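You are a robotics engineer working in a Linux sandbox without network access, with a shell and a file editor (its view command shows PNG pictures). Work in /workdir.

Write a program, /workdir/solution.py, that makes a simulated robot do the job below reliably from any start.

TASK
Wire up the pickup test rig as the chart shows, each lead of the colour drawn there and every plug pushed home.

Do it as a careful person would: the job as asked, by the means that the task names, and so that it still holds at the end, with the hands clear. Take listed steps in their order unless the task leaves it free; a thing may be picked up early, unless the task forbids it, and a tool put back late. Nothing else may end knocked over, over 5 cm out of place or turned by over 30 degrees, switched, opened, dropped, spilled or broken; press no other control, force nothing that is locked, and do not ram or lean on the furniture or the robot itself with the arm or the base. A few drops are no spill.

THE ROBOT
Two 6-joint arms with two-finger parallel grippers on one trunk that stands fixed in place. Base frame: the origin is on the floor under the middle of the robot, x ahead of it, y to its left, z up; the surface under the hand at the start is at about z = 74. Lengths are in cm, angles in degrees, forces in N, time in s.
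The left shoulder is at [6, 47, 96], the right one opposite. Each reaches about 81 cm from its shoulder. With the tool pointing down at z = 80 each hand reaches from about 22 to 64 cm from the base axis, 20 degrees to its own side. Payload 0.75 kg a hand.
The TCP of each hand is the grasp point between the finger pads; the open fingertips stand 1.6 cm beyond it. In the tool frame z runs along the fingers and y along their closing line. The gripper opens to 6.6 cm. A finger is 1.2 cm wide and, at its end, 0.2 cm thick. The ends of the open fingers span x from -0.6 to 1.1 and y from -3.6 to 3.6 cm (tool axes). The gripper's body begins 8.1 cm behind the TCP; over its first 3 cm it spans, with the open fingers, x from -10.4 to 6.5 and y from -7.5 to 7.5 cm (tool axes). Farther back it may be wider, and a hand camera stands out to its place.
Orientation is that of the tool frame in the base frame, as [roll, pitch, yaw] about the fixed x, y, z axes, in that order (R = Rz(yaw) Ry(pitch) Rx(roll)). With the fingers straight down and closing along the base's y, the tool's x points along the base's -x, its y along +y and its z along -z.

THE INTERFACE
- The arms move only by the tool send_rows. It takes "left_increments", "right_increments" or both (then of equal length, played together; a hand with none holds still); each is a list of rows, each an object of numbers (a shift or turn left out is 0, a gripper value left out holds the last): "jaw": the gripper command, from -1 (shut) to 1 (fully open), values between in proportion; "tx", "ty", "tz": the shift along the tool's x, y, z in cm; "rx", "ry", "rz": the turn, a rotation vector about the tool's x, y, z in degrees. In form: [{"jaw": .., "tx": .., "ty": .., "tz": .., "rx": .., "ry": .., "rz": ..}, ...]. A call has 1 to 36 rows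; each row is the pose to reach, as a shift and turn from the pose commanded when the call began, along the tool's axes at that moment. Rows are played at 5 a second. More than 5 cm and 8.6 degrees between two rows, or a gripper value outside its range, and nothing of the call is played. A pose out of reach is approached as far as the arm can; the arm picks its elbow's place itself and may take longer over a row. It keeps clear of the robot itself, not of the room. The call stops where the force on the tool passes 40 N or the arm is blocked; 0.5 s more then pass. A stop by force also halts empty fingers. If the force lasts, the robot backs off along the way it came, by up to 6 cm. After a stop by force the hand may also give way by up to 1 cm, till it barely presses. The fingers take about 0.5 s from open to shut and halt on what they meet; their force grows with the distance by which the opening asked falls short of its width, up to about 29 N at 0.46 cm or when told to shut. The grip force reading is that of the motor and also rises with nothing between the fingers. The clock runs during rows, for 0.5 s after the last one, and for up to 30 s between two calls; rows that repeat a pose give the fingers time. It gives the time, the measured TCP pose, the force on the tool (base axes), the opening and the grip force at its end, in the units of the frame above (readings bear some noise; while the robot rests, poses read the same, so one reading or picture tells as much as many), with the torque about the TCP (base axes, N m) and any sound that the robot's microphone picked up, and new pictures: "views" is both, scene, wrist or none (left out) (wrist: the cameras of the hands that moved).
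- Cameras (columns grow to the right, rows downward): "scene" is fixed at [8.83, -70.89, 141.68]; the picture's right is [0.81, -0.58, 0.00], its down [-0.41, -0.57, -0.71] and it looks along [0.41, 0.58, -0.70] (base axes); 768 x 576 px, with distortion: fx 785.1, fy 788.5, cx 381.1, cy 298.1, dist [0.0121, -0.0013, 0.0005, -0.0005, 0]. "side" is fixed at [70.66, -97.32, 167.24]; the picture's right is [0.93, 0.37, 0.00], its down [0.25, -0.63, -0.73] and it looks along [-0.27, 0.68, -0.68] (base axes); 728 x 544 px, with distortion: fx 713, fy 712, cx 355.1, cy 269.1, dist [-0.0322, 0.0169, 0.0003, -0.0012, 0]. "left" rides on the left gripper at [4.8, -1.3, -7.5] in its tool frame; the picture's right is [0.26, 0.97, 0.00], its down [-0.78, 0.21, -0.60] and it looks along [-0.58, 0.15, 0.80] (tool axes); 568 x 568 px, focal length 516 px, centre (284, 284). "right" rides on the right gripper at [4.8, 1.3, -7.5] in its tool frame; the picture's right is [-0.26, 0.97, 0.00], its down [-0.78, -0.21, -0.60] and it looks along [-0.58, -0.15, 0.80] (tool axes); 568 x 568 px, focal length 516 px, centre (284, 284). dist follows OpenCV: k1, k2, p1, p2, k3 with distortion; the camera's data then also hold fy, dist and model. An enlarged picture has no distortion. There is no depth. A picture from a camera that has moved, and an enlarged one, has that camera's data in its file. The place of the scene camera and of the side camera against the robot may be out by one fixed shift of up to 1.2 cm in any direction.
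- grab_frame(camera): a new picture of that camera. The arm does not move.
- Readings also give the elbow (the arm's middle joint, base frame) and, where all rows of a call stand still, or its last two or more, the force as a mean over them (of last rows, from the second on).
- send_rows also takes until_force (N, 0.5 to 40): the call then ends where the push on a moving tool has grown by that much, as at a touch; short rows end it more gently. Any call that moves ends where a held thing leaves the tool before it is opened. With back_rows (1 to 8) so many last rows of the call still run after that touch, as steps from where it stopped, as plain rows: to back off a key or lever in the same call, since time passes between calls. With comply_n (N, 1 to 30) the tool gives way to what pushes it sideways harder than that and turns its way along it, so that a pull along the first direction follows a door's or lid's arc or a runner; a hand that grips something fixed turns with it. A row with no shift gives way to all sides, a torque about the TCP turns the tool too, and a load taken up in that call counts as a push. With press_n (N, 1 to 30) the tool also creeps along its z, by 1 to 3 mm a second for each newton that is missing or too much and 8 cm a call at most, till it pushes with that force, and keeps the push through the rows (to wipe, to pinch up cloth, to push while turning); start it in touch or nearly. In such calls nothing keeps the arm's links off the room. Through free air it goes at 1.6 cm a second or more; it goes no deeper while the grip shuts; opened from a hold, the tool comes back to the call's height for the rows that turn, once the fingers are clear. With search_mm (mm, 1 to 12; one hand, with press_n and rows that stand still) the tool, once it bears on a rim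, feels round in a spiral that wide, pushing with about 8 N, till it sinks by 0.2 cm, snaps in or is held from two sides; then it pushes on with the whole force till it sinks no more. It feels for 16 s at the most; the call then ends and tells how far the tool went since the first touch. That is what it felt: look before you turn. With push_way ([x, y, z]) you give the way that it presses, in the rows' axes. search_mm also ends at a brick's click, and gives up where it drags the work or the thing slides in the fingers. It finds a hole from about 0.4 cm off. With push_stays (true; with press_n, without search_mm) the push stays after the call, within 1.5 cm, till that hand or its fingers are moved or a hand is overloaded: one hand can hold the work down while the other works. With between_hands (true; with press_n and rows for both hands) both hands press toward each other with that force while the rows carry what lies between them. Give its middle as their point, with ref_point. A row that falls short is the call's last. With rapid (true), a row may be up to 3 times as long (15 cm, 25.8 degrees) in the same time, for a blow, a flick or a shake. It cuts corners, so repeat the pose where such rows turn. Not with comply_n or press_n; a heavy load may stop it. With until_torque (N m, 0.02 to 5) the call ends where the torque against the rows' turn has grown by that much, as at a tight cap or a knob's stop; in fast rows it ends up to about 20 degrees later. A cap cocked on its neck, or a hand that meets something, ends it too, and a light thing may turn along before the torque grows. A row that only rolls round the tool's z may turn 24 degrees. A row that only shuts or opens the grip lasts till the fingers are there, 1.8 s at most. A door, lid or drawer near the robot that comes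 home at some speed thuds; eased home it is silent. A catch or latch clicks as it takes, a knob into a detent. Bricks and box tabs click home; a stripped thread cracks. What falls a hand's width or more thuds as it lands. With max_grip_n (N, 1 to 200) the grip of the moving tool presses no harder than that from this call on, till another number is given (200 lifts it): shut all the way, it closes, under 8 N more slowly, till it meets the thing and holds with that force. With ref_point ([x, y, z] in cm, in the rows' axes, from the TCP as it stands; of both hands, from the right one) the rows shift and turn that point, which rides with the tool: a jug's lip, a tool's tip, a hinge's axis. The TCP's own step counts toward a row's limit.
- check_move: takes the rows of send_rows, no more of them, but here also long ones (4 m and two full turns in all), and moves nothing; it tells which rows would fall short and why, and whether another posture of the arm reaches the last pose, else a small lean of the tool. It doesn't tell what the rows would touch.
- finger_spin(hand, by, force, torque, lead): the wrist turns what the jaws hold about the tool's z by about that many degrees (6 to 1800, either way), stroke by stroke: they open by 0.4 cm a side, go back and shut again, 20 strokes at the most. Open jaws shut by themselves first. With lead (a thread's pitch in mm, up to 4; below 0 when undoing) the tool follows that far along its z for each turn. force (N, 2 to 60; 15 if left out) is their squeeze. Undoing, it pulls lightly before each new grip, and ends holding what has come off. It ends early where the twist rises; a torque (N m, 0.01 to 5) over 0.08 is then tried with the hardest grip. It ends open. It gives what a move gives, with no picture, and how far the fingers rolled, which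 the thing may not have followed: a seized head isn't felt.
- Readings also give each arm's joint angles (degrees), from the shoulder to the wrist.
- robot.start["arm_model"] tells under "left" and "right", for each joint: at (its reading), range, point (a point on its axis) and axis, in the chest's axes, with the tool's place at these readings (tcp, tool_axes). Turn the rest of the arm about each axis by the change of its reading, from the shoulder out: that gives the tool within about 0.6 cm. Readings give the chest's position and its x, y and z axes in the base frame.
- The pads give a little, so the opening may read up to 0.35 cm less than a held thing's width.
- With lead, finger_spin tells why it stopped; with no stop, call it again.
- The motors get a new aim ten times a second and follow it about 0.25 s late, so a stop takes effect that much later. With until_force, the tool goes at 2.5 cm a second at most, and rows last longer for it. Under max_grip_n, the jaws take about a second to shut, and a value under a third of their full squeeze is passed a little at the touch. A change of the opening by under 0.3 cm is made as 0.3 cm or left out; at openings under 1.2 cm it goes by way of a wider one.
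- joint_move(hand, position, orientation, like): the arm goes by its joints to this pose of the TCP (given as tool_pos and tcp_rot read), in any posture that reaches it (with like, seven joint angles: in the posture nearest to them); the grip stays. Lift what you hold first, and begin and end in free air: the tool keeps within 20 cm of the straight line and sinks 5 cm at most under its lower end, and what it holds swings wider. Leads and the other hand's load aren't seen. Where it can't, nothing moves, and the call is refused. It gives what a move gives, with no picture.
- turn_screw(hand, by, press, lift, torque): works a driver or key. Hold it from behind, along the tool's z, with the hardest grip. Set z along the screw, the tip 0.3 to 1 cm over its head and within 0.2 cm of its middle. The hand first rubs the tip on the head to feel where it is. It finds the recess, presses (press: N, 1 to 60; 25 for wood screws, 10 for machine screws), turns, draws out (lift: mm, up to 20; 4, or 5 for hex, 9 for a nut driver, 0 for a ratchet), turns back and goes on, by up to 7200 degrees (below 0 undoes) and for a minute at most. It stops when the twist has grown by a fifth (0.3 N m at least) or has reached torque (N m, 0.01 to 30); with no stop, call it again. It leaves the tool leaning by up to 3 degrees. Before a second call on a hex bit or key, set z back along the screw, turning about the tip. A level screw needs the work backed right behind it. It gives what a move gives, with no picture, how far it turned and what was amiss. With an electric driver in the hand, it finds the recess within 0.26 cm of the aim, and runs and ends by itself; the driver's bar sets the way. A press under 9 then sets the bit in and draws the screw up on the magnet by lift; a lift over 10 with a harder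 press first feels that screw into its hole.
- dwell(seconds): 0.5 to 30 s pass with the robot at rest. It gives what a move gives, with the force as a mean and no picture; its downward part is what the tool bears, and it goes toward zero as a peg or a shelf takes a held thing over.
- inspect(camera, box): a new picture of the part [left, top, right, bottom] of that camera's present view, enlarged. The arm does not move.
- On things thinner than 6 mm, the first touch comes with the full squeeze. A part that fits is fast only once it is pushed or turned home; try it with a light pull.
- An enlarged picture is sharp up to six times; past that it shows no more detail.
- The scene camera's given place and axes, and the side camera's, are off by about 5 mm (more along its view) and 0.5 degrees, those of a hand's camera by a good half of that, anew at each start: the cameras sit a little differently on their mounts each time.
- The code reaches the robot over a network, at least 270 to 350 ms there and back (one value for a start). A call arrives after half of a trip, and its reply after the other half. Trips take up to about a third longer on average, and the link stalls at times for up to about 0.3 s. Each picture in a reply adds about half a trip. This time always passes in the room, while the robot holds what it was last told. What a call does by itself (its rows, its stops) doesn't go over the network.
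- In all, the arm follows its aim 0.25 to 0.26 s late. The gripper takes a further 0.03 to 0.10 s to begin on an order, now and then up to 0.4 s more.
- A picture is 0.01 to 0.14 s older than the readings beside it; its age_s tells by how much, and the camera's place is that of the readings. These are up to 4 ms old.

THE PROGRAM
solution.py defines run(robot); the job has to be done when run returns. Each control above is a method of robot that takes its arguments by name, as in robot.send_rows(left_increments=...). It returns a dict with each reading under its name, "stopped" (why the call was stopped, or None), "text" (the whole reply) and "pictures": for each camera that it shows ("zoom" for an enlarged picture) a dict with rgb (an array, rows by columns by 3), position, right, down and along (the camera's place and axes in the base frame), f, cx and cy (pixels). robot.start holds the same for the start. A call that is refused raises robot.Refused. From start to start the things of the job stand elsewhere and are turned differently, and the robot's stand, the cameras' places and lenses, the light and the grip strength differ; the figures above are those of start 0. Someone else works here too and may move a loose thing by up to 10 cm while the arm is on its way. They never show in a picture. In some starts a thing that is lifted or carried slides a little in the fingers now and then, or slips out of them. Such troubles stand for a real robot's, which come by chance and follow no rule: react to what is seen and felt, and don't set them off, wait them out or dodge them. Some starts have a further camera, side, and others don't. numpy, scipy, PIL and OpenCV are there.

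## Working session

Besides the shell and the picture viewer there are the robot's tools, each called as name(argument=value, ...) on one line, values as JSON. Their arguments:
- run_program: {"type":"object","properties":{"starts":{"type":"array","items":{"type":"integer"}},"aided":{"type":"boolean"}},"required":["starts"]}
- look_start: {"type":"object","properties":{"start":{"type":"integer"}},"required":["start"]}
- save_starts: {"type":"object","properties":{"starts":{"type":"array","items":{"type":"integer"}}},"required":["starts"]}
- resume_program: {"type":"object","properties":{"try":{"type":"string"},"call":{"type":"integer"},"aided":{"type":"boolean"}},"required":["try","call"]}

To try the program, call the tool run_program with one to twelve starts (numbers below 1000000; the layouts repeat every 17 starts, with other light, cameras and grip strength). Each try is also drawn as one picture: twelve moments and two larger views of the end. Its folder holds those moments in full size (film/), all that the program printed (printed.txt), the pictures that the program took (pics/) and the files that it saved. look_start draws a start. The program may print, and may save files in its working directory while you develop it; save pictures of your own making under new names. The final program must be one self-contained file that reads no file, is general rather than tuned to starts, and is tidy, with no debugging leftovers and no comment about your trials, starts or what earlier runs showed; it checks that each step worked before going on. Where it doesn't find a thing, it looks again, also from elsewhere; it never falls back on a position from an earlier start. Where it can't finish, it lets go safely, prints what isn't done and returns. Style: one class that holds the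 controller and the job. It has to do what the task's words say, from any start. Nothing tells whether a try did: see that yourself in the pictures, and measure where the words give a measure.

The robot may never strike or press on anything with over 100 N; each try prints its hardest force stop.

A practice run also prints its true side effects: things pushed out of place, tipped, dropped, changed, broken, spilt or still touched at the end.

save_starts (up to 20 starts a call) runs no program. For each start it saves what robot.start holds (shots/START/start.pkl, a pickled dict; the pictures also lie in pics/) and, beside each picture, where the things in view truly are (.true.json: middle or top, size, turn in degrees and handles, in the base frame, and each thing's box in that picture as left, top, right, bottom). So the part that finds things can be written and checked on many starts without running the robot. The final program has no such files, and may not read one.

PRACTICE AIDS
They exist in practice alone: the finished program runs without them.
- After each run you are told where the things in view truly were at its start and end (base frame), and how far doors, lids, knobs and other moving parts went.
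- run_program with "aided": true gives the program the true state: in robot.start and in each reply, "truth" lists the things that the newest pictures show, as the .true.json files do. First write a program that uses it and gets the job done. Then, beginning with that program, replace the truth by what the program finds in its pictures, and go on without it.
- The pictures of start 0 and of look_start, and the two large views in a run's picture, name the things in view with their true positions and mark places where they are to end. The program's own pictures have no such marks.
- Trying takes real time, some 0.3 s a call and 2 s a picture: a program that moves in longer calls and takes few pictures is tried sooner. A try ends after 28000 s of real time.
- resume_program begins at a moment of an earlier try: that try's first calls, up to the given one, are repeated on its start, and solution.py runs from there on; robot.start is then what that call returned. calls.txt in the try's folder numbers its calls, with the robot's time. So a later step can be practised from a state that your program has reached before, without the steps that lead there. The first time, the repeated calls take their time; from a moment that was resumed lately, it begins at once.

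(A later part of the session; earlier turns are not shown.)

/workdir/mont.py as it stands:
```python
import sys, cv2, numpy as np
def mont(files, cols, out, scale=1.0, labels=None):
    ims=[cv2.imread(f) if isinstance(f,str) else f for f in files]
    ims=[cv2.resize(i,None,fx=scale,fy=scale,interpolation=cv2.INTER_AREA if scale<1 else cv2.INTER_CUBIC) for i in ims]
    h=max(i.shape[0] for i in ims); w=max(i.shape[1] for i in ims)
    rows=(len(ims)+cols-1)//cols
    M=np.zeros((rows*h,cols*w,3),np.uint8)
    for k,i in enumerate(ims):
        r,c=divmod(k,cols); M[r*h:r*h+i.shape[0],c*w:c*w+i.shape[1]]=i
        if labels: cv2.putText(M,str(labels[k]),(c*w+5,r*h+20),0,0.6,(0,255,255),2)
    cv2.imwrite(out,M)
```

View /workdir/view/scene0.png

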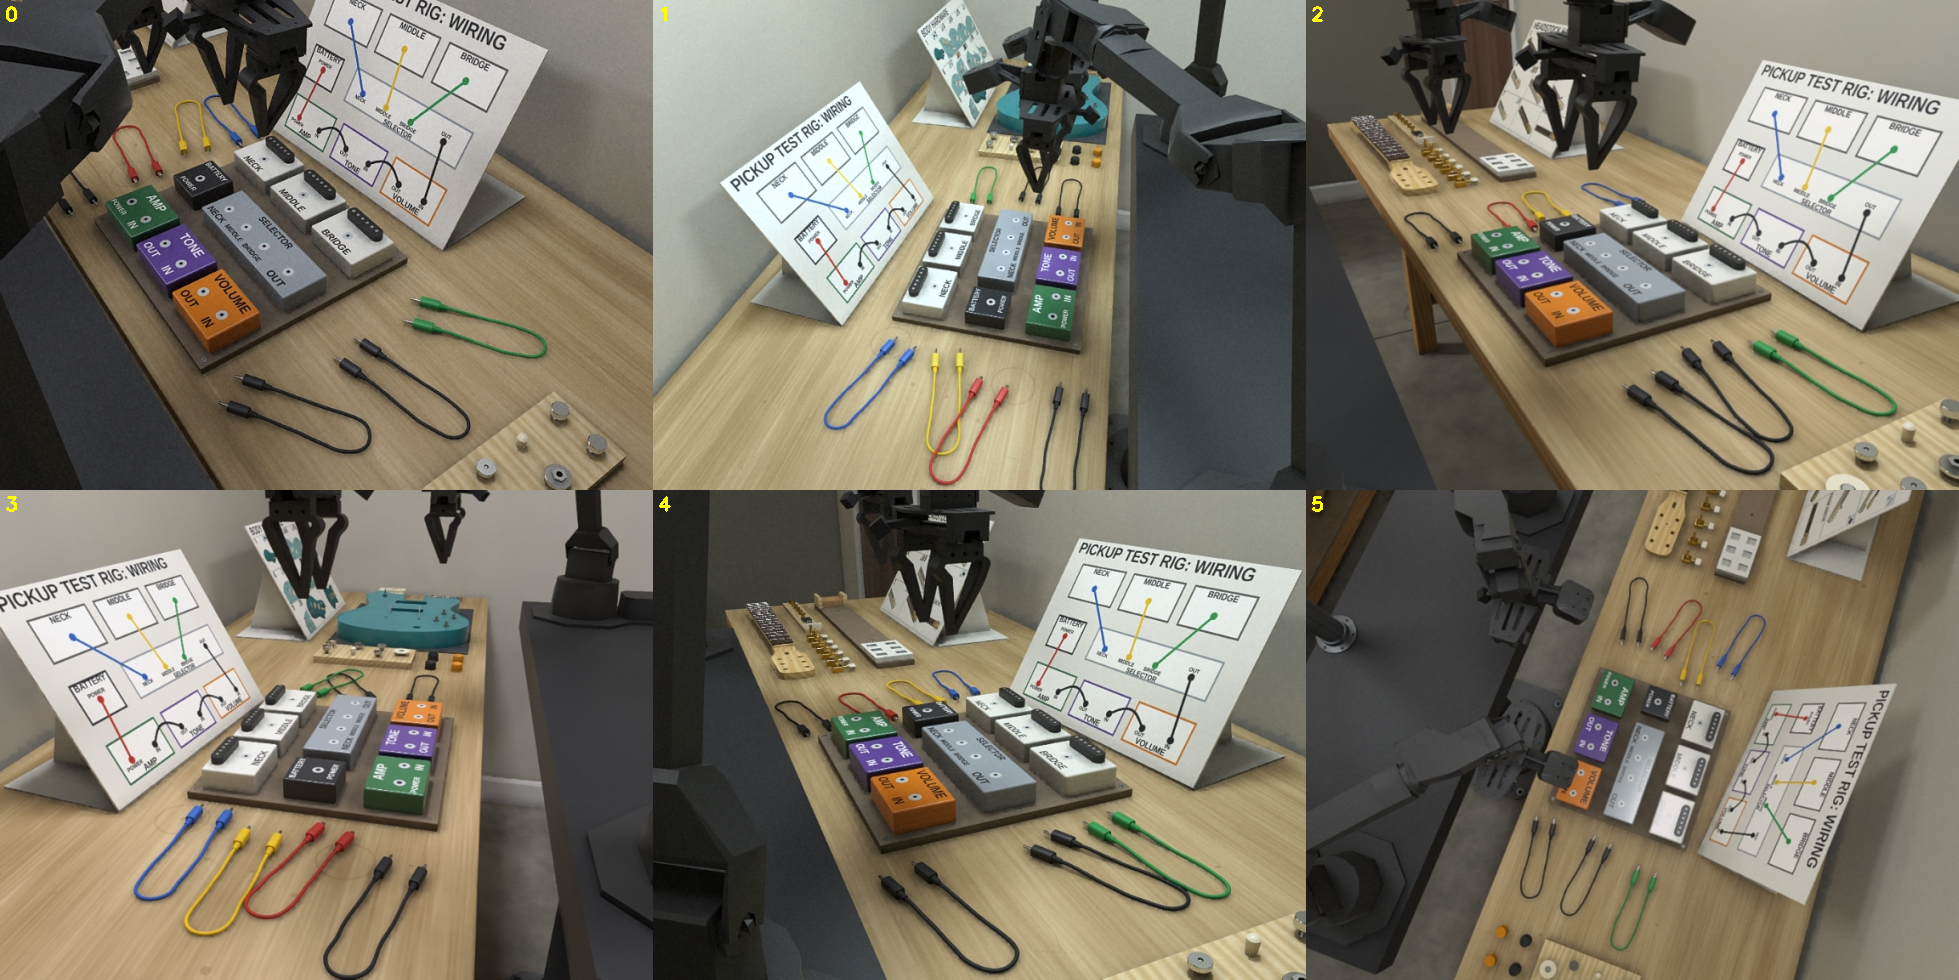

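View /workdir/view/scene6.png

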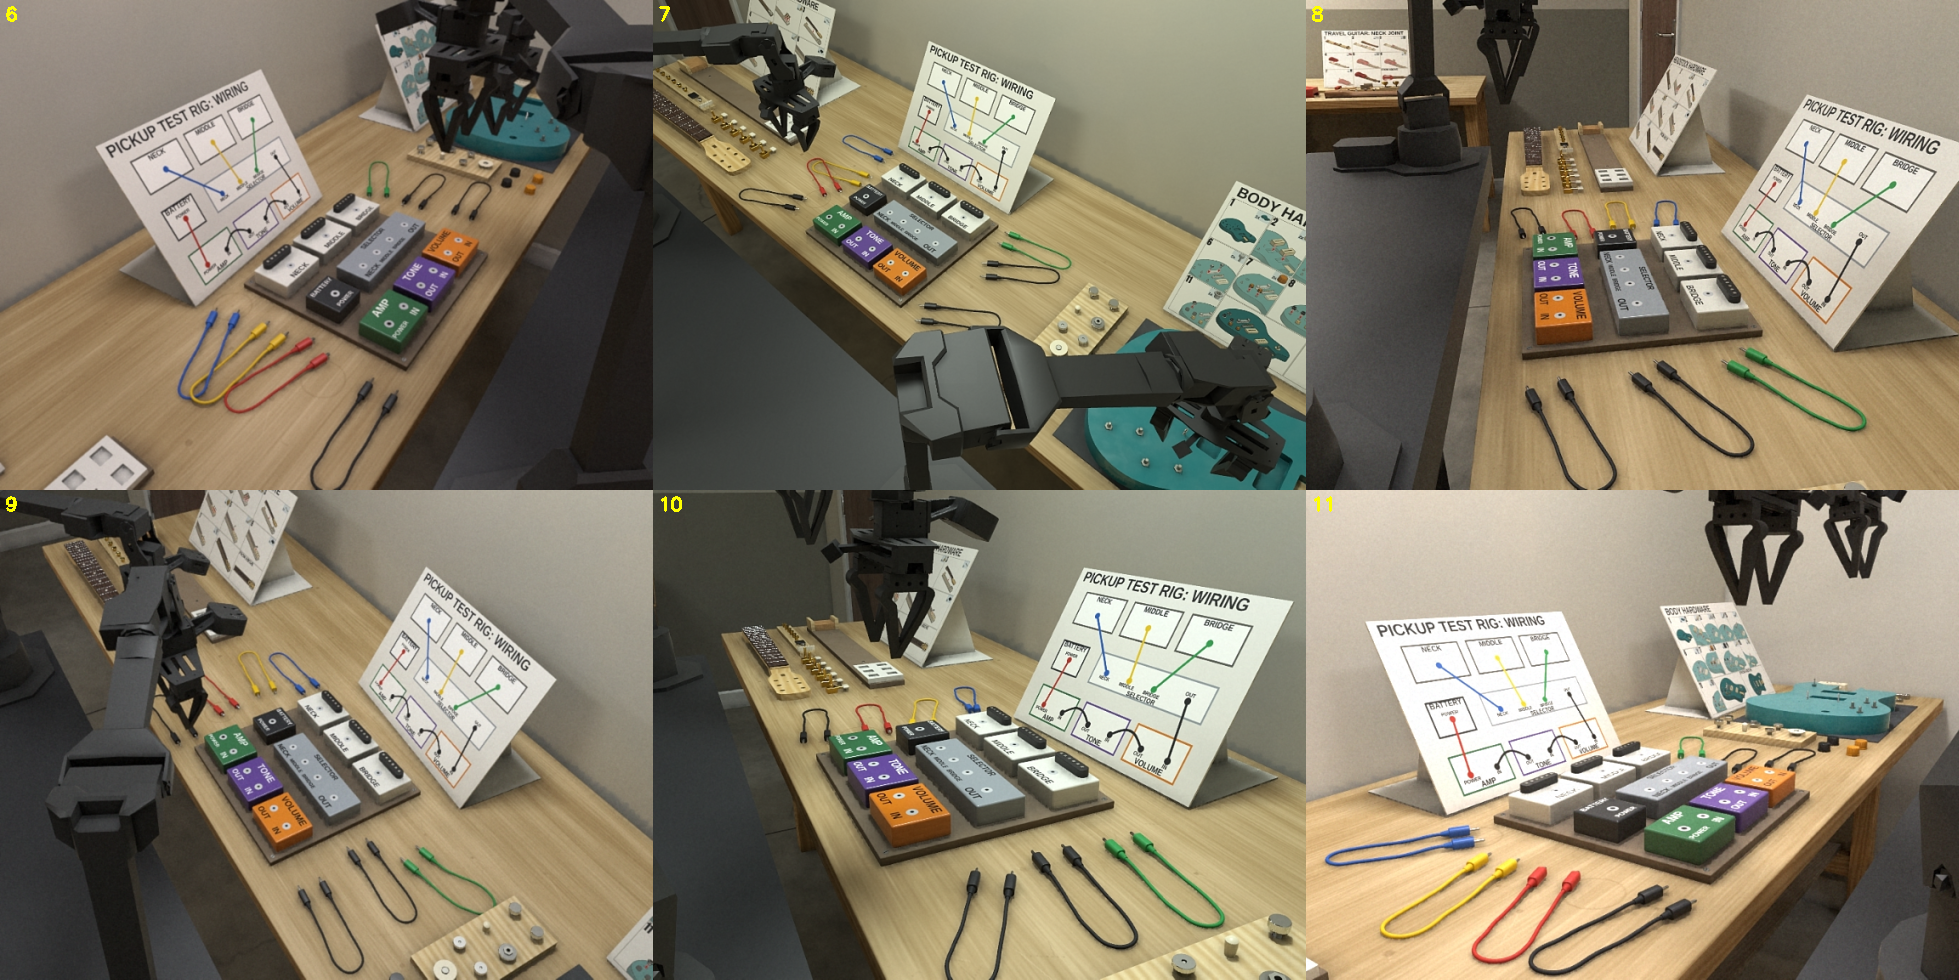

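View /workdir/view/scene12.png

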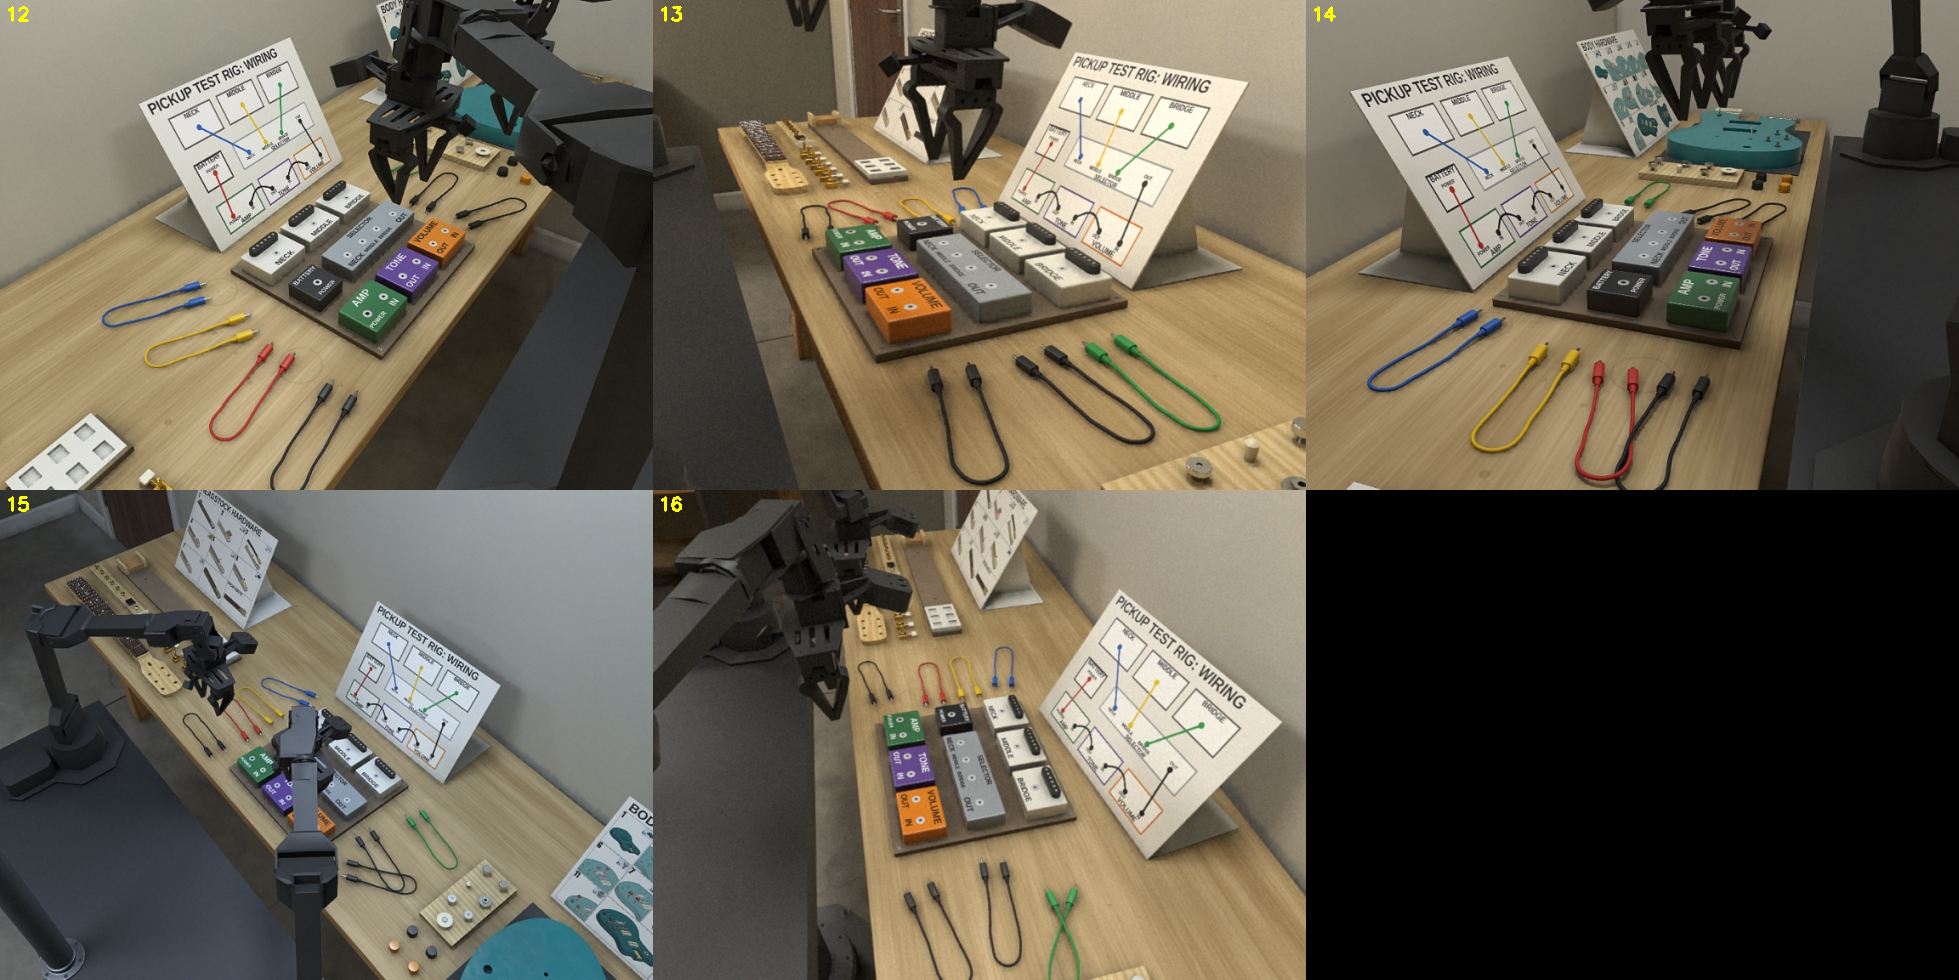

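```bash
cd /workdir; python3 -c "
import json,pickle,numpy as np
for i in range(17):
    d=pickle.load(open(f'shots/{i}/start.pkl','rb'))
    print('START',i,d['left_tool_pos'],d['left_tcp_rot'],d['right_tool_pos'],d['right_tcp_rot'],list(d['pictures']),d['chest position'],d['arm_model']['left']['point'][1],d['arm_model']['right']['point'][1])
    print('   scene',d['pictures']['scene']['position'],d['pictures']['scene']['f'],d['pictures']['scene']['rgb'].shape, d['pictures']['left']['f'], d['pictures']['left']['rgb'].shape)
    t=json.load(open(f'shots/{i}/pics/000_scene.true.json'))['things']
    print('   ',' '.join(f\"{x['name'].replace(' plug','')[:3]}({x['centre'][0]:.0f},{x['centre'][1]:.0f},{x['centre'][2]})\" for x in t if 'plug' in x['name']), set(x['name'] for x in t if 'plug' not in x['name'] and 'lead' not in x['name']))
"
```

```text
START 0 [34.87, 5.02, 102.2] [179.1, -0.6, 179.8] [34.57, -23.49, 108.53] [-179.5, -0.6, -179.8] ['scene', 'right', 'left', 'side'] [-0.01, 0.0, 96.0] [6.0, 47.0, 0.0] [6.0, -47.0, 0.0]
   scene [  8.83 -70.89 141.68] 785.1 (576, 768, 3) 515.6 (568, 568, 3)
    blu(57,16,74.6) blu(53,17,74.6) yel(48,18,74.6) yel(44,19,74.6) red(38,17,74.6) red(34,18,74.6) bla(27,16,74.6) bla(23,16,74.6) gre(55,-31,74.6) gre(52,-34,74.6) set()
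START 1 [33.92, 9.64, 104.4] [179.2, -0.6, 179.7] [33.06, -12.32, 102.54] [-179.3, -0.4, -179.8] ['scene', 'right', 'left', 'side'] [0.01, 0.01, 96.0] [6.0, 47.0, 0.0] [6.0, -47.0, 0.0]
   scene [ 28.79  70.05 139.92] 577.5 (576, 768, 3) 515.6 (568, 568, 3)
    blu(56,22,74.6) blu(52,23,74.6) yel(48,22,74.6) yel(44,22,74.6) red(40,26,74.6) red(36,27,74.6) bla(28,24,74.6) bla(24,24,74.6) gre(53,-25,74.6) gre(49,-25,74.6) set()
START 2 [33.77, 10.05, 97.03] [179.3, -0.6, 179.8] [39.96, -19.2, 99.1] [-179.4, -0.7, -179.8] ['scene', 'right', 'left', 'side'] [-0.01, 0.02, 95.99] [6.0, 47.0, 0.0] [6.0, -47.0, 0.0]
   scene [ 11.86 -77.16 116.72] 785.1 (576, 768, 3) 515.6 (568, 568, 3)
    blu(72,23,74.6) blu(68,22,74.6) yel(57,23,74.6) yel(52,24,74.6) red(50,21,74.6) red(46,21,74.6) bla(37,22,74.6) bla(33,22,74.6) gre(62,-28,74.6) gre(58,-28,74.6) set()
START 3 [44.57, 33.98, 104.27] [179.7, -0.7, 179.9] [34.27, -8.2, 101.59] [-179.2, -0.6, -179.8] ['scene', 'right', 'left', 'side'] [-0.01, 0.0, 96.01] [6.0, 47.0, 0.0] [6.0, -47.0, 0.0]
   scene [ 28.05  93.89 116.19] 715.6 (576, 768, 3) 515.6 (568, 568, 3)
    blu(60,35,74.6) blu(56,35,74.6) yel(52,38,74.6) yel(48,38,74.6) red(44,35,74.6) red(40,36,74.6) bla(35,40,74.6) bla(31,41,74.6) gre(59,-12,74.6) gre(55,-11,74.6) set()
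START 4 [38.43, 22.26, 100.55] [179.4, -0.7, 179.9] [33.11, -11.95, 99.53] [-179.3, -0.6, -179.8] ['scene', 'right', 'left', 'side'] [-0.01, 0.02, 95.99] [6.0, 47.0, 0.0] [6.0, -47.0, 0.0]
   scene [ 10.51 -74.25 114.29] 785.1 (576, 768, 3) 515.6 (568, 568, 3)
    blu(55,30,74.6) blu(51,30,74.6) yel(48,28,74.6) yel(44,28,74.6) red(38,25,74.6) red(34,25,74.6) bla(28,25,74.6) bla(24,24,74.6) gre(53,-19,74.6) gre(49,-20,74.6) set()
START 5 [27.69, 8.24, 107.58] [179.2, -0.4, 179.8] [32.86, -12.78, 101.18] [-179.3, -0.4, -179.8] ['scene', 'right', 'left', 'side'] [0.01, 0.01, 96.0] [6.0, 47.0, 0.0] [6.0, -47.0, 0.0]
   scene [ 55.27 -18.08 177.81] 530.9 (576, 768, 3) 515.6 (568, 568, 3)
    blu(66,26,74.6) blu(62,26,74.6) yel(59,20,74.6) yel(55,20,74.6) red(50,25,74.6) red(46,26,74.6) bla(42,26,74.6) bla(38,25,74.6) gre(63,-27,74.6) gre(59,-27,74.6) set()
START 6 [31.39, 16.27, 109.47] [179.4, -0.5, 179.9] [33.74, -10.19, 101.05] [-179.3, -0.5, -179.8] ['scene', 'right', 'left', 'side'] [0.01, 0.01, 96.0] [6.0, 47.0, 0.0] [6.0, -47.0, 0.0]
   scene [ 12.05  73.33 135.84] 595.2 (576, 768, 3) 515.6 (568, 568, 3)
    blu(62,35,74.6) blu(58,33,74.6) yel(54,32,74.6) yel(50,32,74.6) red(46,30,74.6) red(42,32,74.6) bla(33,32,74.6) bla(29,32,74.6) gre(61,-15,74.6) gre(58,-17,74.6) set()
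START 7 [36.83, 19.73, 103.74] [179.4, -0.5, 179.9] [35.77, -67.41, 96.28] [179.0, -1.3, 179.8] ['scene', 'right', 'left', 'side'] [-0.0, 0.01, 96.0] [6.0, 47.0, 0.0] [6.0, -47.0, 0.0]
   scene [ -4.42 -64.55 165.66] 610.3 (576, 768, 3) 515.6 (568, 568, 3)
    blu(70,34,74.6) blu(66,34,74.6) yel(59,32,74.6) yel(55,30,74.6) red(51,33,74.6) red(47,34,74.6) bla(41,37,74.6) bla(38,36,74.6) gre(68,-13,74.6) gre(64,-14,74.6) set()
START 8 [27.33, 9.4, 108.03] [179.1, -0.4, 179.8] [26.31, -11.86, 107.68] [-179.2, -0.4, -179.8] ['scene', 'right', 'left', 'side'] [0.0, -0.01, 96.0] [6.0, 47.0, 0.0] [6.0, -47.0, 0.0]
   scene [ 28.48 -81.35 118.14] 658.6 (576, 768, 3) 515.6 (568, 568, 3)
    blu(56,23,74.6) blu(52,24,74.6) yel(47,25,74.6) yel(43,25,74.6) red(39,22,74.6) red(35,21,74.6) bla(29,24,74.6) bla(25,24,74.6) gre(55,-23,74.6) gre(52,-26,74.6) set()
START 9 [31.49, 16.03, 103.73] [179.4, -0.5, 179.8] [26.91, -10.39, 108.58] [-179.3, -0.3, -179.7] ['scene', 'right', 'left', 'side'] [0.0, -0.01, 96.0] [6.0, 47.0, 0.0] [6.0, -47.0, 0.0]
   scene [  6.1  -83.15 171.76] 785.1 (576, 768, 3) 515.6 (568, 568, 3)
    blu(67,21,74.6) blu(63,21,74.6) yel(58,25,74.6) yel(54,26,74.6) red(48,24,74.6) red(44,24,74.6) bla(37,20,74.6) bla(33,20,74.6) gre(60,-31,74.6) gre(56,-31,74.6) set()
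START 10 [31.02, 16.99, 109.17] [179.3, -0.5, 179.8] [33.35, -11.36, 99.94] [-179.2, -0.5, -179.7] ['scene', 'right', 'left', 'side'] [0.02, 0.01, 96.01] [6.0, 47.0, 0.0] [6.0, -47.0, 0.0]
   scene [ 12.78 -74.69 115.4 ] 748.2 (576, 768, 3) 515.6 (568, 568, 3)
    blu(63,30,74.6) blu(62,31,74.6) yel(52,26,74.6) yel(49,27,74.6) red(44,28,74.6) red(40,28,74.6) bla(34,29,74.6) bla(30,30,74.6) gre(60,-23,74.6) gre(56,-22,74.6) set()
START 11 [33.09, 12.28, 105.24] [179.3, -0.5, 179.9] [30.9, -17.14, 107.55] [-179.3, -0.4, -179.8] ['scene', 'right', 'left', 'side'] [0.0, 0.01, 96.0] [6.0, 47.0, 0.0] [6.0, -47.0, 0.0]
   scene [  7.71  71.91 106.02] 727.9 (576, 768, 3) 515.6 (568, 568, 3)
    blu(68,21,74.6) blu(65,23,74.6) yel(60,26,74.6) yel(56,25,74.6) red(51,25,74.6) red(48,24,74.6) bla(39,22,74.6) bla(35,23,74.6) gre(63,-28,74.6) gre(59,-30,74.6) set()
START 12 [35.82, 21.59, 104.89] [179.5, -0.6, 179.9] [34.0, -9.2, 101.75] [-179.3, -0.6, -179.7] ['scene', 'right', 'left', 'side'] [0.01, 0.0, 96.0] [6.0, 47.0, 0.0] [6.0, -47.0, 0.0]
   scene [ 11.29  71.74 140.2 ] 612.9 (576, 768, 3) 515.6 (568, 568, 3)
    blu(70,32,74.6) blu(67,34,74.6) yel(59,33,74.6) yel(55,35,74.6) red(50,36,74.6) red(46,35,74.6) bla(38,36,74.6) bla(34,35,74.6) gre(63,-20,74.6) gre(59,-20,74.6) set()
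START 13 [31.26, 16.52, 107.89] [179.3, -0.5, 179.9] [38.01, -17.05, 97.06] [-179.3, -0.6, -179.9] ['scene', 'right', 'left', 'side'] [0.01, 0.0, 96.0] [6.0, 47.0, 0.0] [6.0, -47.0, 0.0]
   scene [ 14.36 -74.1  113.13] 785.1 (576, 768, 3) 515.6 (568, 568, 3)
    blu(62,28,74.6) blu(58,29,74.6) yel(54,25,74.6) yel(50,25,74.6) red(46,31,74.6) red(42,30,74.6) bla(35,28,74.6) bla(31,28,74.6) gre(57,-22,74.6) gre(53,-22,74.6) set()
START 14 [33.7, 10.33, 101.76] [179.4, -0.6, 179.8] [33.28, -11.51, 99.21] [-179.3, -0.6, -179.8] ['scene', 'right', 'left', 'side'] [-0.01, -0.0, 96.02] [6.0, 47.0, 0.0] [6.0, -47.0, 0.0]
   scene [ 17.65  78.85 114.53] 726.0 (576, 768, 3) 515.6 (568, 568, 3)
    blu(59,20,74.6) blu(55,21,74.6) yel(47,25,74.6) yel(43,24,74.6) red(39,26,74.6) red(35,26,74.6) bla(31,25,74.6) bla(28,25,74.6) gre(54,-29,74.6) gre(50,-29,74.6) set()
START 15 [30.41, 17.97, 110.1] [179.4, -0.6, 179.9] [34.71, -6.17, 101.99] [-179.2, -0.5, -179.8] ['scene', 'right', 'left', 'side'] [0.02, 0.01, 95.99] [6.0, 47.0, 0.0] [6.0, -47.0, 0.0]
   scene [-12.97 -73.43 215.39] 785.1 (576, 768, 3) 515.6 (568, 568, 3)
    blu(69,33,74.6) blu(65,31,74.6) yel(57,32,74.6) yel(53,32,74.6) red(48,32,74.6) red(45,32,74.6) bla(38,33,74.6) bla(34,33,74.6) gre(65,-17,74.6) gre(61,-16,74.6) set()
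START 16 [30.98, 17.08, 106.63] [179.3, -0.5, 179.9] [26.13, -12.19, 109.06] [-179.4, -0.5, -179.7] ['scene', 'right', 'left', 'side'] [-0.0, 0.01, 96.0] [6.0, 47.0, 0.0] [6.0, -47.0, 0.0]
   scene [ 31.93 -65.33 148.56] 593.5 (576, 768, 3) 515.6 (568, 568, 3)
    blu(63,28,74.6) blu(59,29,74.6) yel(54,26,74.6) yel(50,26,74.6) red(46,26,74.6) red(42,26,74.6) bla(34,30,74.6) bla(30,30,74.6) gre(56,-28,74.6) gre(53,-27,74.7) set()
```

```bash
cd /workdir; python3 -c "
from mont import *
a=cv2.imread('shots/13/pics/000_scene.png')[0:260,280:540]
b=cv2.imread('shots/2/pics/000_scene.png')[0:260,200:460]
c=cv2.imread('shots/12/pics/000_scene.png')[0:260,370:630]
d=cv2.imread('shots/10/pics/000_scene.png')[0:260,170:430]
mont([a,b,c,d],2,'view/a.png',3)
mont([f'shots/{i}/pics/000_{c}.png' for i in (2,5,13) for c in ('left','right')],3,'view/b.png',1)
"
```

```text
(no output)
```

View /workdir/view/a.png

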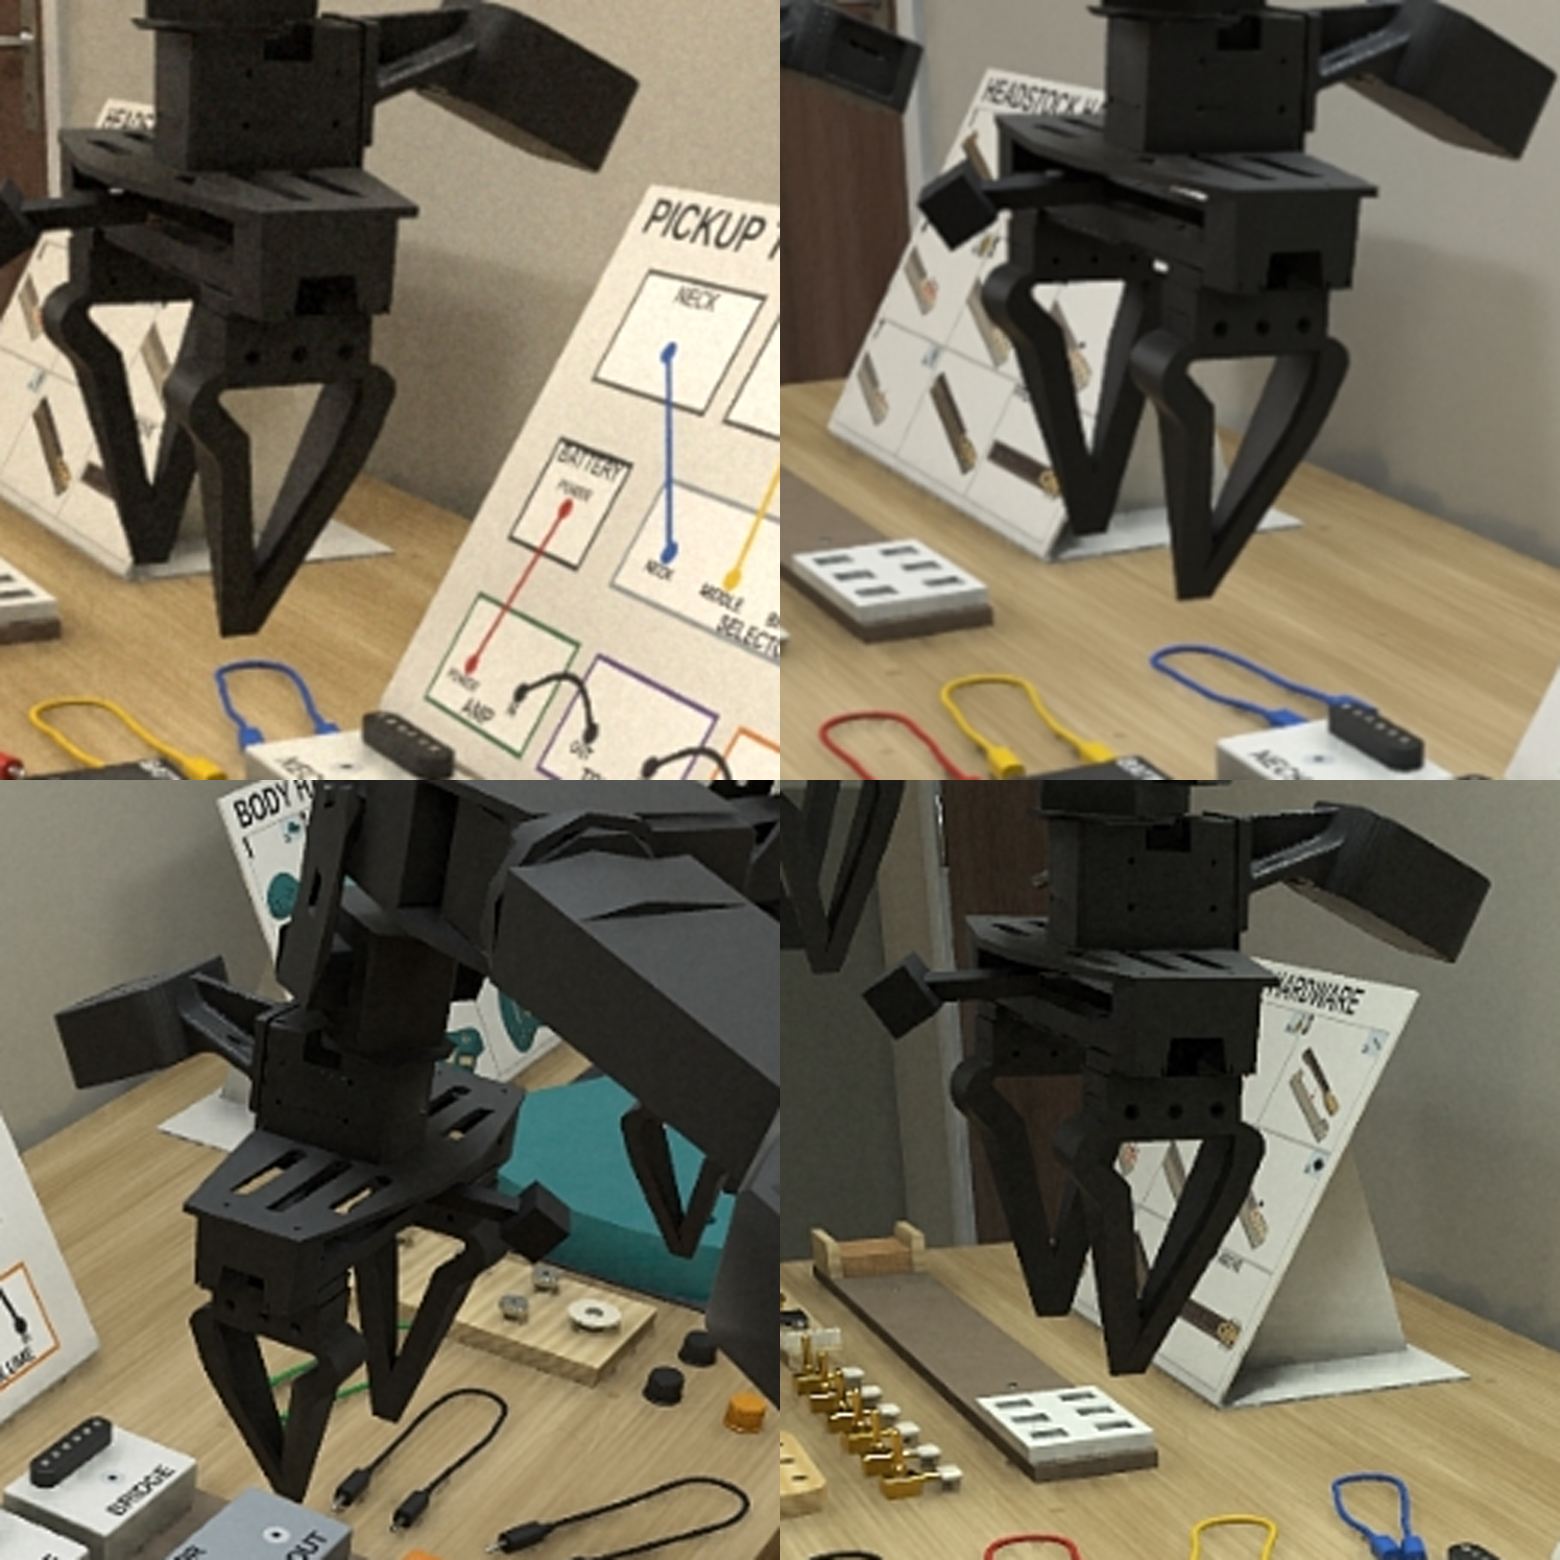

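View /workdir/view/b.png

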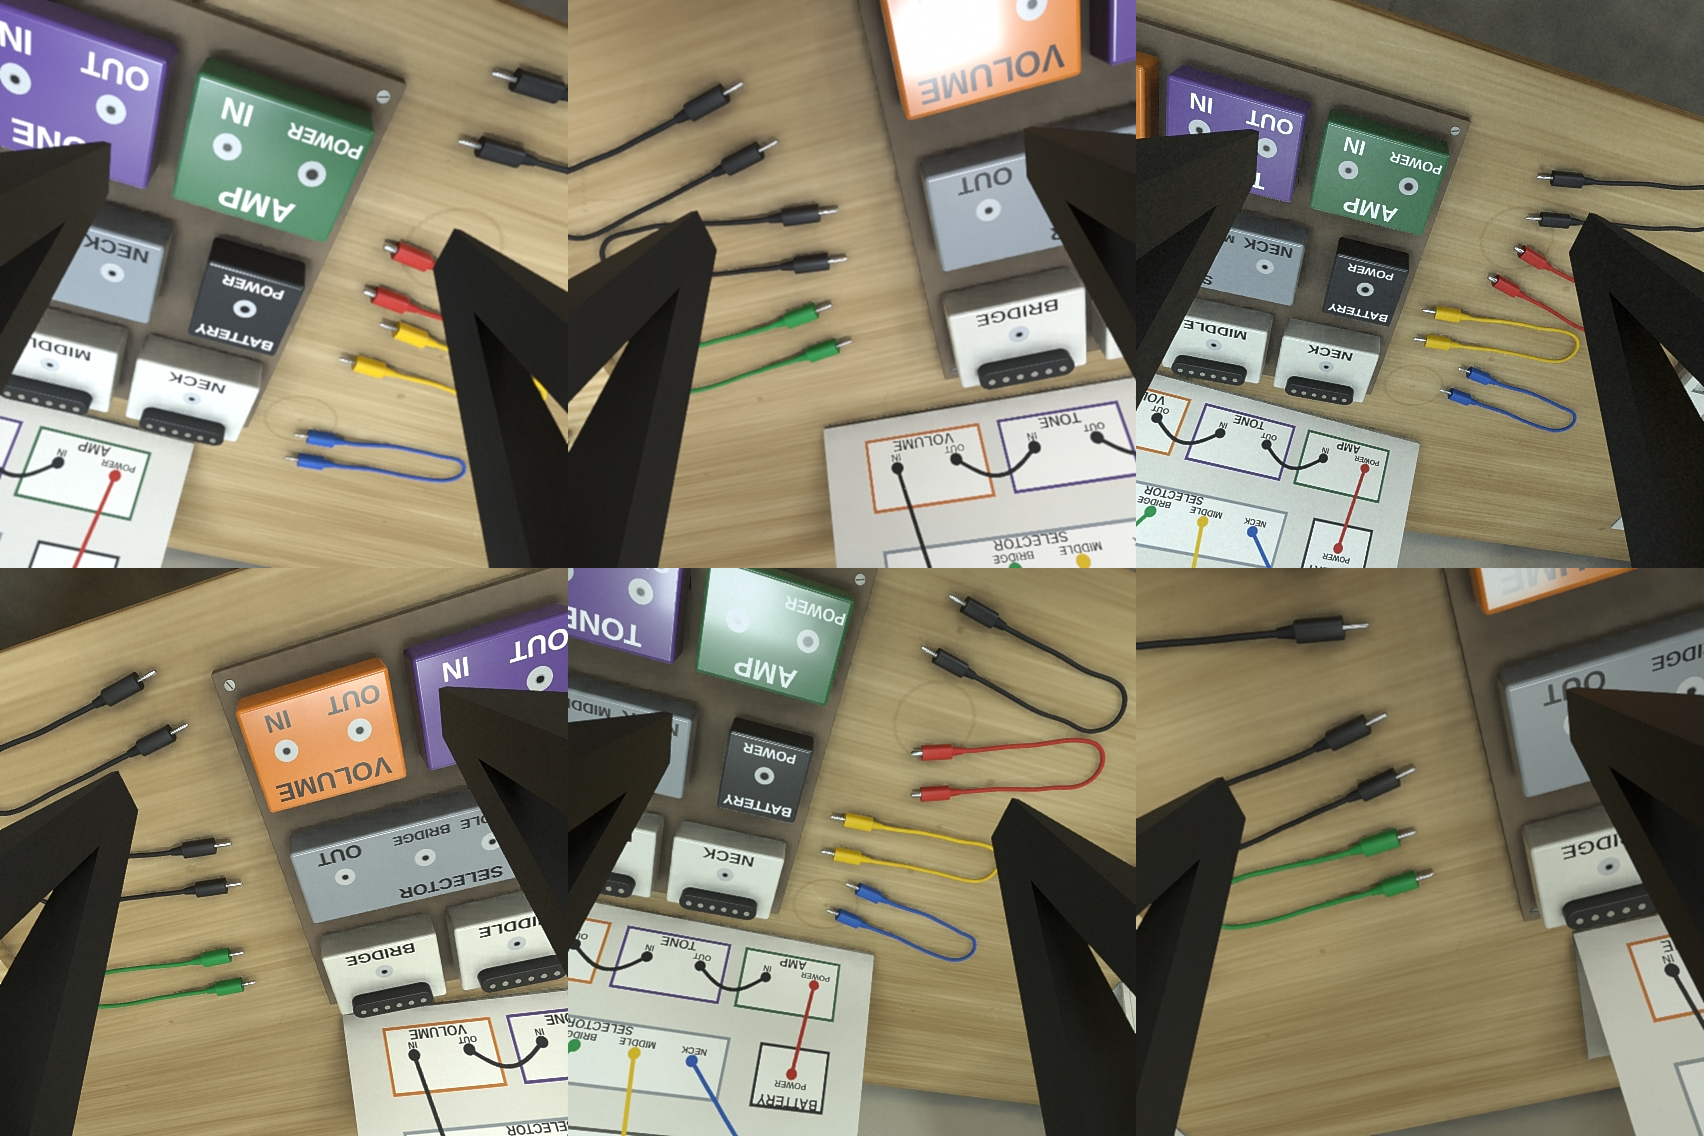

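```bash
mkdir -p /workdir/dev && cd /workdir/dev && cat > lib0.py <<'EOF'
import numpy as np, cv2, pickle, time, os
from scipy.spatial.transform import Rotation as Rot

def unit(v):
    v=np.asarray(v,float); return v/np.linalg.norm(v)
def pose(R,p):
    T=np.eye(4); T[:3,:3]=R; T[:3,3]=p; return T
def inv(T):
    return pose(T[:3,:3].T,-T[:3,:3].T@T[:3,3])
def rotv(v): return Rot.from_rotvec(v).as_matrix()
def rpy(a): return Rot.from_euler('xyz',a,degrees=True).as_matrix()
def lean(az,tilt):
    """tool pointing toward azimuth az, tilt from straight down; tilt>0: camera underneath"""
    return rotv([0,0,np.radians(az)])@rotv([0,-np.radians(tilt),0])@np.diag([-1.,1,-1])

class Rec:
    def __init__(s,robot):
        s.r=robot; s.log=[]; s.last=dict(robot.start); s.log.append(('start',{},s.strip(robot.start)))
    def strip(s,o):
        o=dict(o); o['pictures']={c:{k:v for k,v in p.items() if k!='rgb'} for c,p in o.get('pictures',{}).items()}; return o
    def call(s,name,**k):
        o=getattr(s.r,name)(**k); s.log.append((name,k,s.strip(o)))
        s.last.update({a:b for a,b in o.items() if a!='pictures'})
        return o
    def save(s): pickle.dump(s.log,open('log.pkl','wb'))
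    def T(s,h): return pose(rpy(s.last[h+'_tcp_rot']),s.last[h+'_tool_pos'])
    def rows(s,D,jaw=None,cm=3.5,deg=7,hold=0):
        rv=Rot.from_matrix(D[:3,:3]).as_rotvec(degrees=True); t=D[:3,3]
        n=max(1,int(np.ceil(max(np.linalg.norm(t)/cm,np.linalg.norm(rv)/deg))))
        out=[]
        for f in list(np.arange(1,n+1)/n)+[1]*hold:
            r=dict(zip(('tx','ty','tz','rx','ry','rz'),map(float,np.r_[t*f,rv*f])))
            if jaw is not None: r['jaw']=jaw
            out.append(r)
        return out
    def go(s,h,T,jaw=None,cm=3.5,deg=7,hold=1,**k):
        D=inv(s.T(h))@T
        return s.call('send_rows',**{h+'_increments':s.rows(D,jaw,cm,deg,hold)},**k)
    def shift(s,h,d,jaw=None,cm=3.5,hold=1,**k):
        T=s.T(h); T[:3,3]+=d
        return s.go(h,T,jaw,cm=cm,hold=hold,**k)
    def jaw(s,h,j,n=1,**k):
        return s.call('send_rows',**{h+'_increments':[{'jaw':j}]*n},**k)
    def show(s,h,tag=''):
        l=s.last
        print(len(s.log)-1,tag,'t',l['time'],l[h+'_tool_pos'],l[h+'_tcp_rot'],'F',l[h+'_contact_force'],'w',l[h+'_gripper_width'],l[h+'_grip_force'],'q',l[h+'_joint angles'],l['stopped'])
EOF
cat > e1.py <<'EOF'
def run(robot):
    R=Rec(robot)
    print(os.getcwd(),os.listdir('.'),os.path.exists('/workdir/dev/lib0.py'))
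    t0=time.time()
    o=R.go('right',pose(lean(20,0),[30,-40,105])); R.show('right'); print(o['text']); print(time.time()-t0)
    for p,az,tl in [([40,-6,105],0,-30),([40,-6,100],0,-15),([36,0,100],-40,0),([32,4,95],-40,10),([40,6,95],-40,-25),([36,-4,92],-20,-25),([48,-2,92],-20,-25),([48,-10,92],-20,-25),([38,-10,92],-20,-25),([40,10,88],-40,45)]:
        o=R.go('left',pose(lean(az,tl),p)); R.show('left',str((p,az,tl)))
        o=R.go('left',pose(lean(az,tl),p),views='wrist'); R.show('left'); print(time.time()-t0)
    print(o['text'])
    o=R.call('inspect',camera='left',box=[200,200,300,300]); print(o['text']); print({k:v for k,v in o['pictures']['zoom'].items() if k!='rgb'},o['pictures']['zoom']['rgb'].shape, list(o))
    o=R.call('grab_frame',camera='scene'); print(o['text'])
    o=R.call('inspect',camera='scene',box=[250,420,380,520]); print(o['text'])
    o=R.call('inspect',camera='scene',box=[200,300,330,420]); print(o['text'])
    print(time.time()-t0)
    R.save()
EOF
cat lib0.py e1.py > ../solution.py
```

```text
(no output)
```

run_program(starts=[0])

```text
start 0: the program ran to its end; ended at 34 s after 25 calls; force stops 0; side effects: none; picture: runs/002_start0/film.png
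truly, at the start (base frame, cm): blue lead middle [56.1, 25.7, 74.3]; blue plug middle [57.3, 16.3, 74.6], turned 131.0 degrees; blue plug middle [53.3, 16.6, 74.6], turned 42.0 degrees; yellow lead middle [49.8, 27.4, 74.3]; yellow plug middle [48.3, 18.0, 74.6], turned 95.0 degrees; yellow plug middle [44.5, 19.4, 74.6], turned 102.0 degrees; red lead middle [38.0, 26.2, 74.3]; red plug middle [38.4, 16.9, 74.6], turned 130.0 degrees; red plug middle [34.5, 17.6, 74.6], turned 126.0 degrees; black lead middle [24.3, 25.5, 74.3]; black plug middle [26.7, 16.2, 74.6], turned 141.0 degrees; black plug middle [22.7, 16.1, 74.6], turned 122.0 degrees; green lead middle [58.6, -40.0, 74.3]; green plug middle [54.9, -31.2, 74.6], turned 82.0 degrees; green plug middle [51.7, -33.5, 74.6], turned 170.0 degrees; black lead middle [44.2, -41.9, 74.3]
truly, at the end (base frame, cm): blue lead middle [56.1, 25.7, 74.3]; blue plug middle [57.3, 16.3, 74.6], turned 131.0 degrees; blue plug middle [53.3, 16.6, 74.6], turned 42.0 degrees; yellow lead middle [49.8, 27.4, 74.3]; yellow plug middle [48.3, 18.0, 74.6], turned 95.0 degrees; yellow plug middle [44.5, 19.4, 74.6], turned 102.0 degrees; red lead middle [38.0, 26.2, 74.3]; red plug middle [38.4, 16.9, 74.6], turned 130.0 degrees; red plug middle [34.5, 17.6, 74.6], turned 126.0 degrees; black lead middle [24.3, 25.5, 74.3]; black plug middle [26.7, 16.2, 74.6], turned 141.0 degrees; black plug middle [22.7, 16.1, 74.6], turned 122.0 degrees; green lead middle [58.6, -40.0, 74.3]; green plug middle [54.9, -31.2, 74.6], turned 82.0 degrees; green plug middle [51.7, -33.5, 74.6], turned 170.0 degrees; black lead middle [44.2, -41.9, 74.3]
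3.2] None
9.75711727142334
14 ([48, -2, 92], -20, -25) t 21.1 [37.89, 5.63, 95.7] [-179.4, -15.8, 140.5] F [-0.2, 0.3, 0.6] w 6.6 0.1 q [51.0, 58.4, 0.0, 15.5, 4.3, 121.4, 13.2] None
15  t 22.2 [37.89, 5.63, 95.68] [-179.6, -15.8, 140.8] F [0.4, 0.0, 0.7] w 6.6 0.0 q [51.0, 58.4, 0.0, 15.5, 4.3, 121.4, 13.6] None
10.792667865753174
16 ([48, -10, 92], -20, -25) t 23.6 [37.9, 5.6, 95.23] [-179.7, -16.2, 140.9] F [3.2, -3.7, 2.2] w 6.6 0.1 q [51.0, 58.4, 0.0, 16.5, 4.2, 120.8, 13.6] None
17  t 24.6 [37.9, 5.61, 95.21] [-179.7, -16.2, 140.9] F [1.6, -2.9, 1.5] w 6.6 0.1 q [51.0, 58.4, 0.0, 16.6, 4.2, 120.7, 13.6] None
12.162243366241455
18 ([38, -10, 92], -20, -25) t 25.9 [37.82, 5.58, 95.42] [-179.5, -16.1, 141.2] F [-3.5, 4.2, 0.0] w 6.6 0.1 q [51.0, 58.8, 0.0, 15.4, 4.5, 121.4, 14.1] None
19  t 27.0 [37.82, 5.57, 95.37] [-179.5, -16.2, 141.3] F [-3.5, 3.1, -1.2] w 6.6 0.0 q [51.0, 58.9, 0.0, 15.4, 4.5, 121.4, 14.2] None
13.167182683944702
20 ([40, 10, 88], -40, 45) t 30.3 [40.0, 9.72, 87.65] [179.8, 44.4, 140.4] F [2.5, -3.6, -2.6] w 6.6 0.0 q [50.8, 18.2, 0.0, 115.6, -72.7, 8.4, 80.6] None
21  t 31.6 [39.81, 9.9, 87.64] [179.6, 44.9, 139.6] F [4.0, -4.7, -1.9] w 6.6 0.0 q [50.7, 17.7, 0.0, 116.6, -79.4, 7.7, 86.6] None
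15.319106340408325
time: 31.6
left_tool_pos: [39.81, 9.9, 87.64]
left_tcp_rot: [179.6, 44.9, 139.6]
left_contact_force: [4.0, -4.7, -1.9]
left_ft_torque: [0.05, -0.01, 0.15]
left_gripper_width: 6.6
left_grip_force: 0.0
left_joint angles: [50.7, 17.7, 0.0, 116.6, -79.4, 7.7, 86.6]
left_elbow: [15.4, 35.52, 122.81]
right_tool_pos: [30.11, -39.89, 104.71]
right_tcp_rot: [179.5, 0.1, -160.1]
right_contact_force: [1.7, 1.3, -0.4]
right_ft_torque: [-0.04, -0.01, -0.01]
right_gripper_width: 6.6
right_grip_force: 0.1
right_joint angles: [16.1, -20.3, 0.0, 113.2, 0.5, 87.1, -3.9]
right_elbow: [1.41, -48.3, 126.2]
left joints allow a turn about the tool's z of: [270.0, -90.0]
chest position: [-0.01, 0.0, 96.0]
chest axes: [[1.0, 0.0, 0.0], [0.0, 1.0, 0.0], [0.0, 0.0, 1.0]]
5.68 times; it has an f, cx and cy of its own
{'position': array([32.25, 14.46, 89.6 ]), 'right': array([ 0.4854,  0.8566, -0.1752]), 'down': array([0.2292, 0.0687, 0.971 ]), 'along': array([ 0.8437, -0.5114, -0.163 ]), 'f': 2928.5, 'cx': 477.1, 'cy': 477.1, 'age_s': 0.127} (568, 568, 3) ['stopped', 'text', '5.68 times; it has an f, cx and cy of its own', 'pictures']
taken
5.80 times; it has an f, cx and cy of its own
4.83 times; it has an f, cx and cy of its own
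18.138925552368164
```

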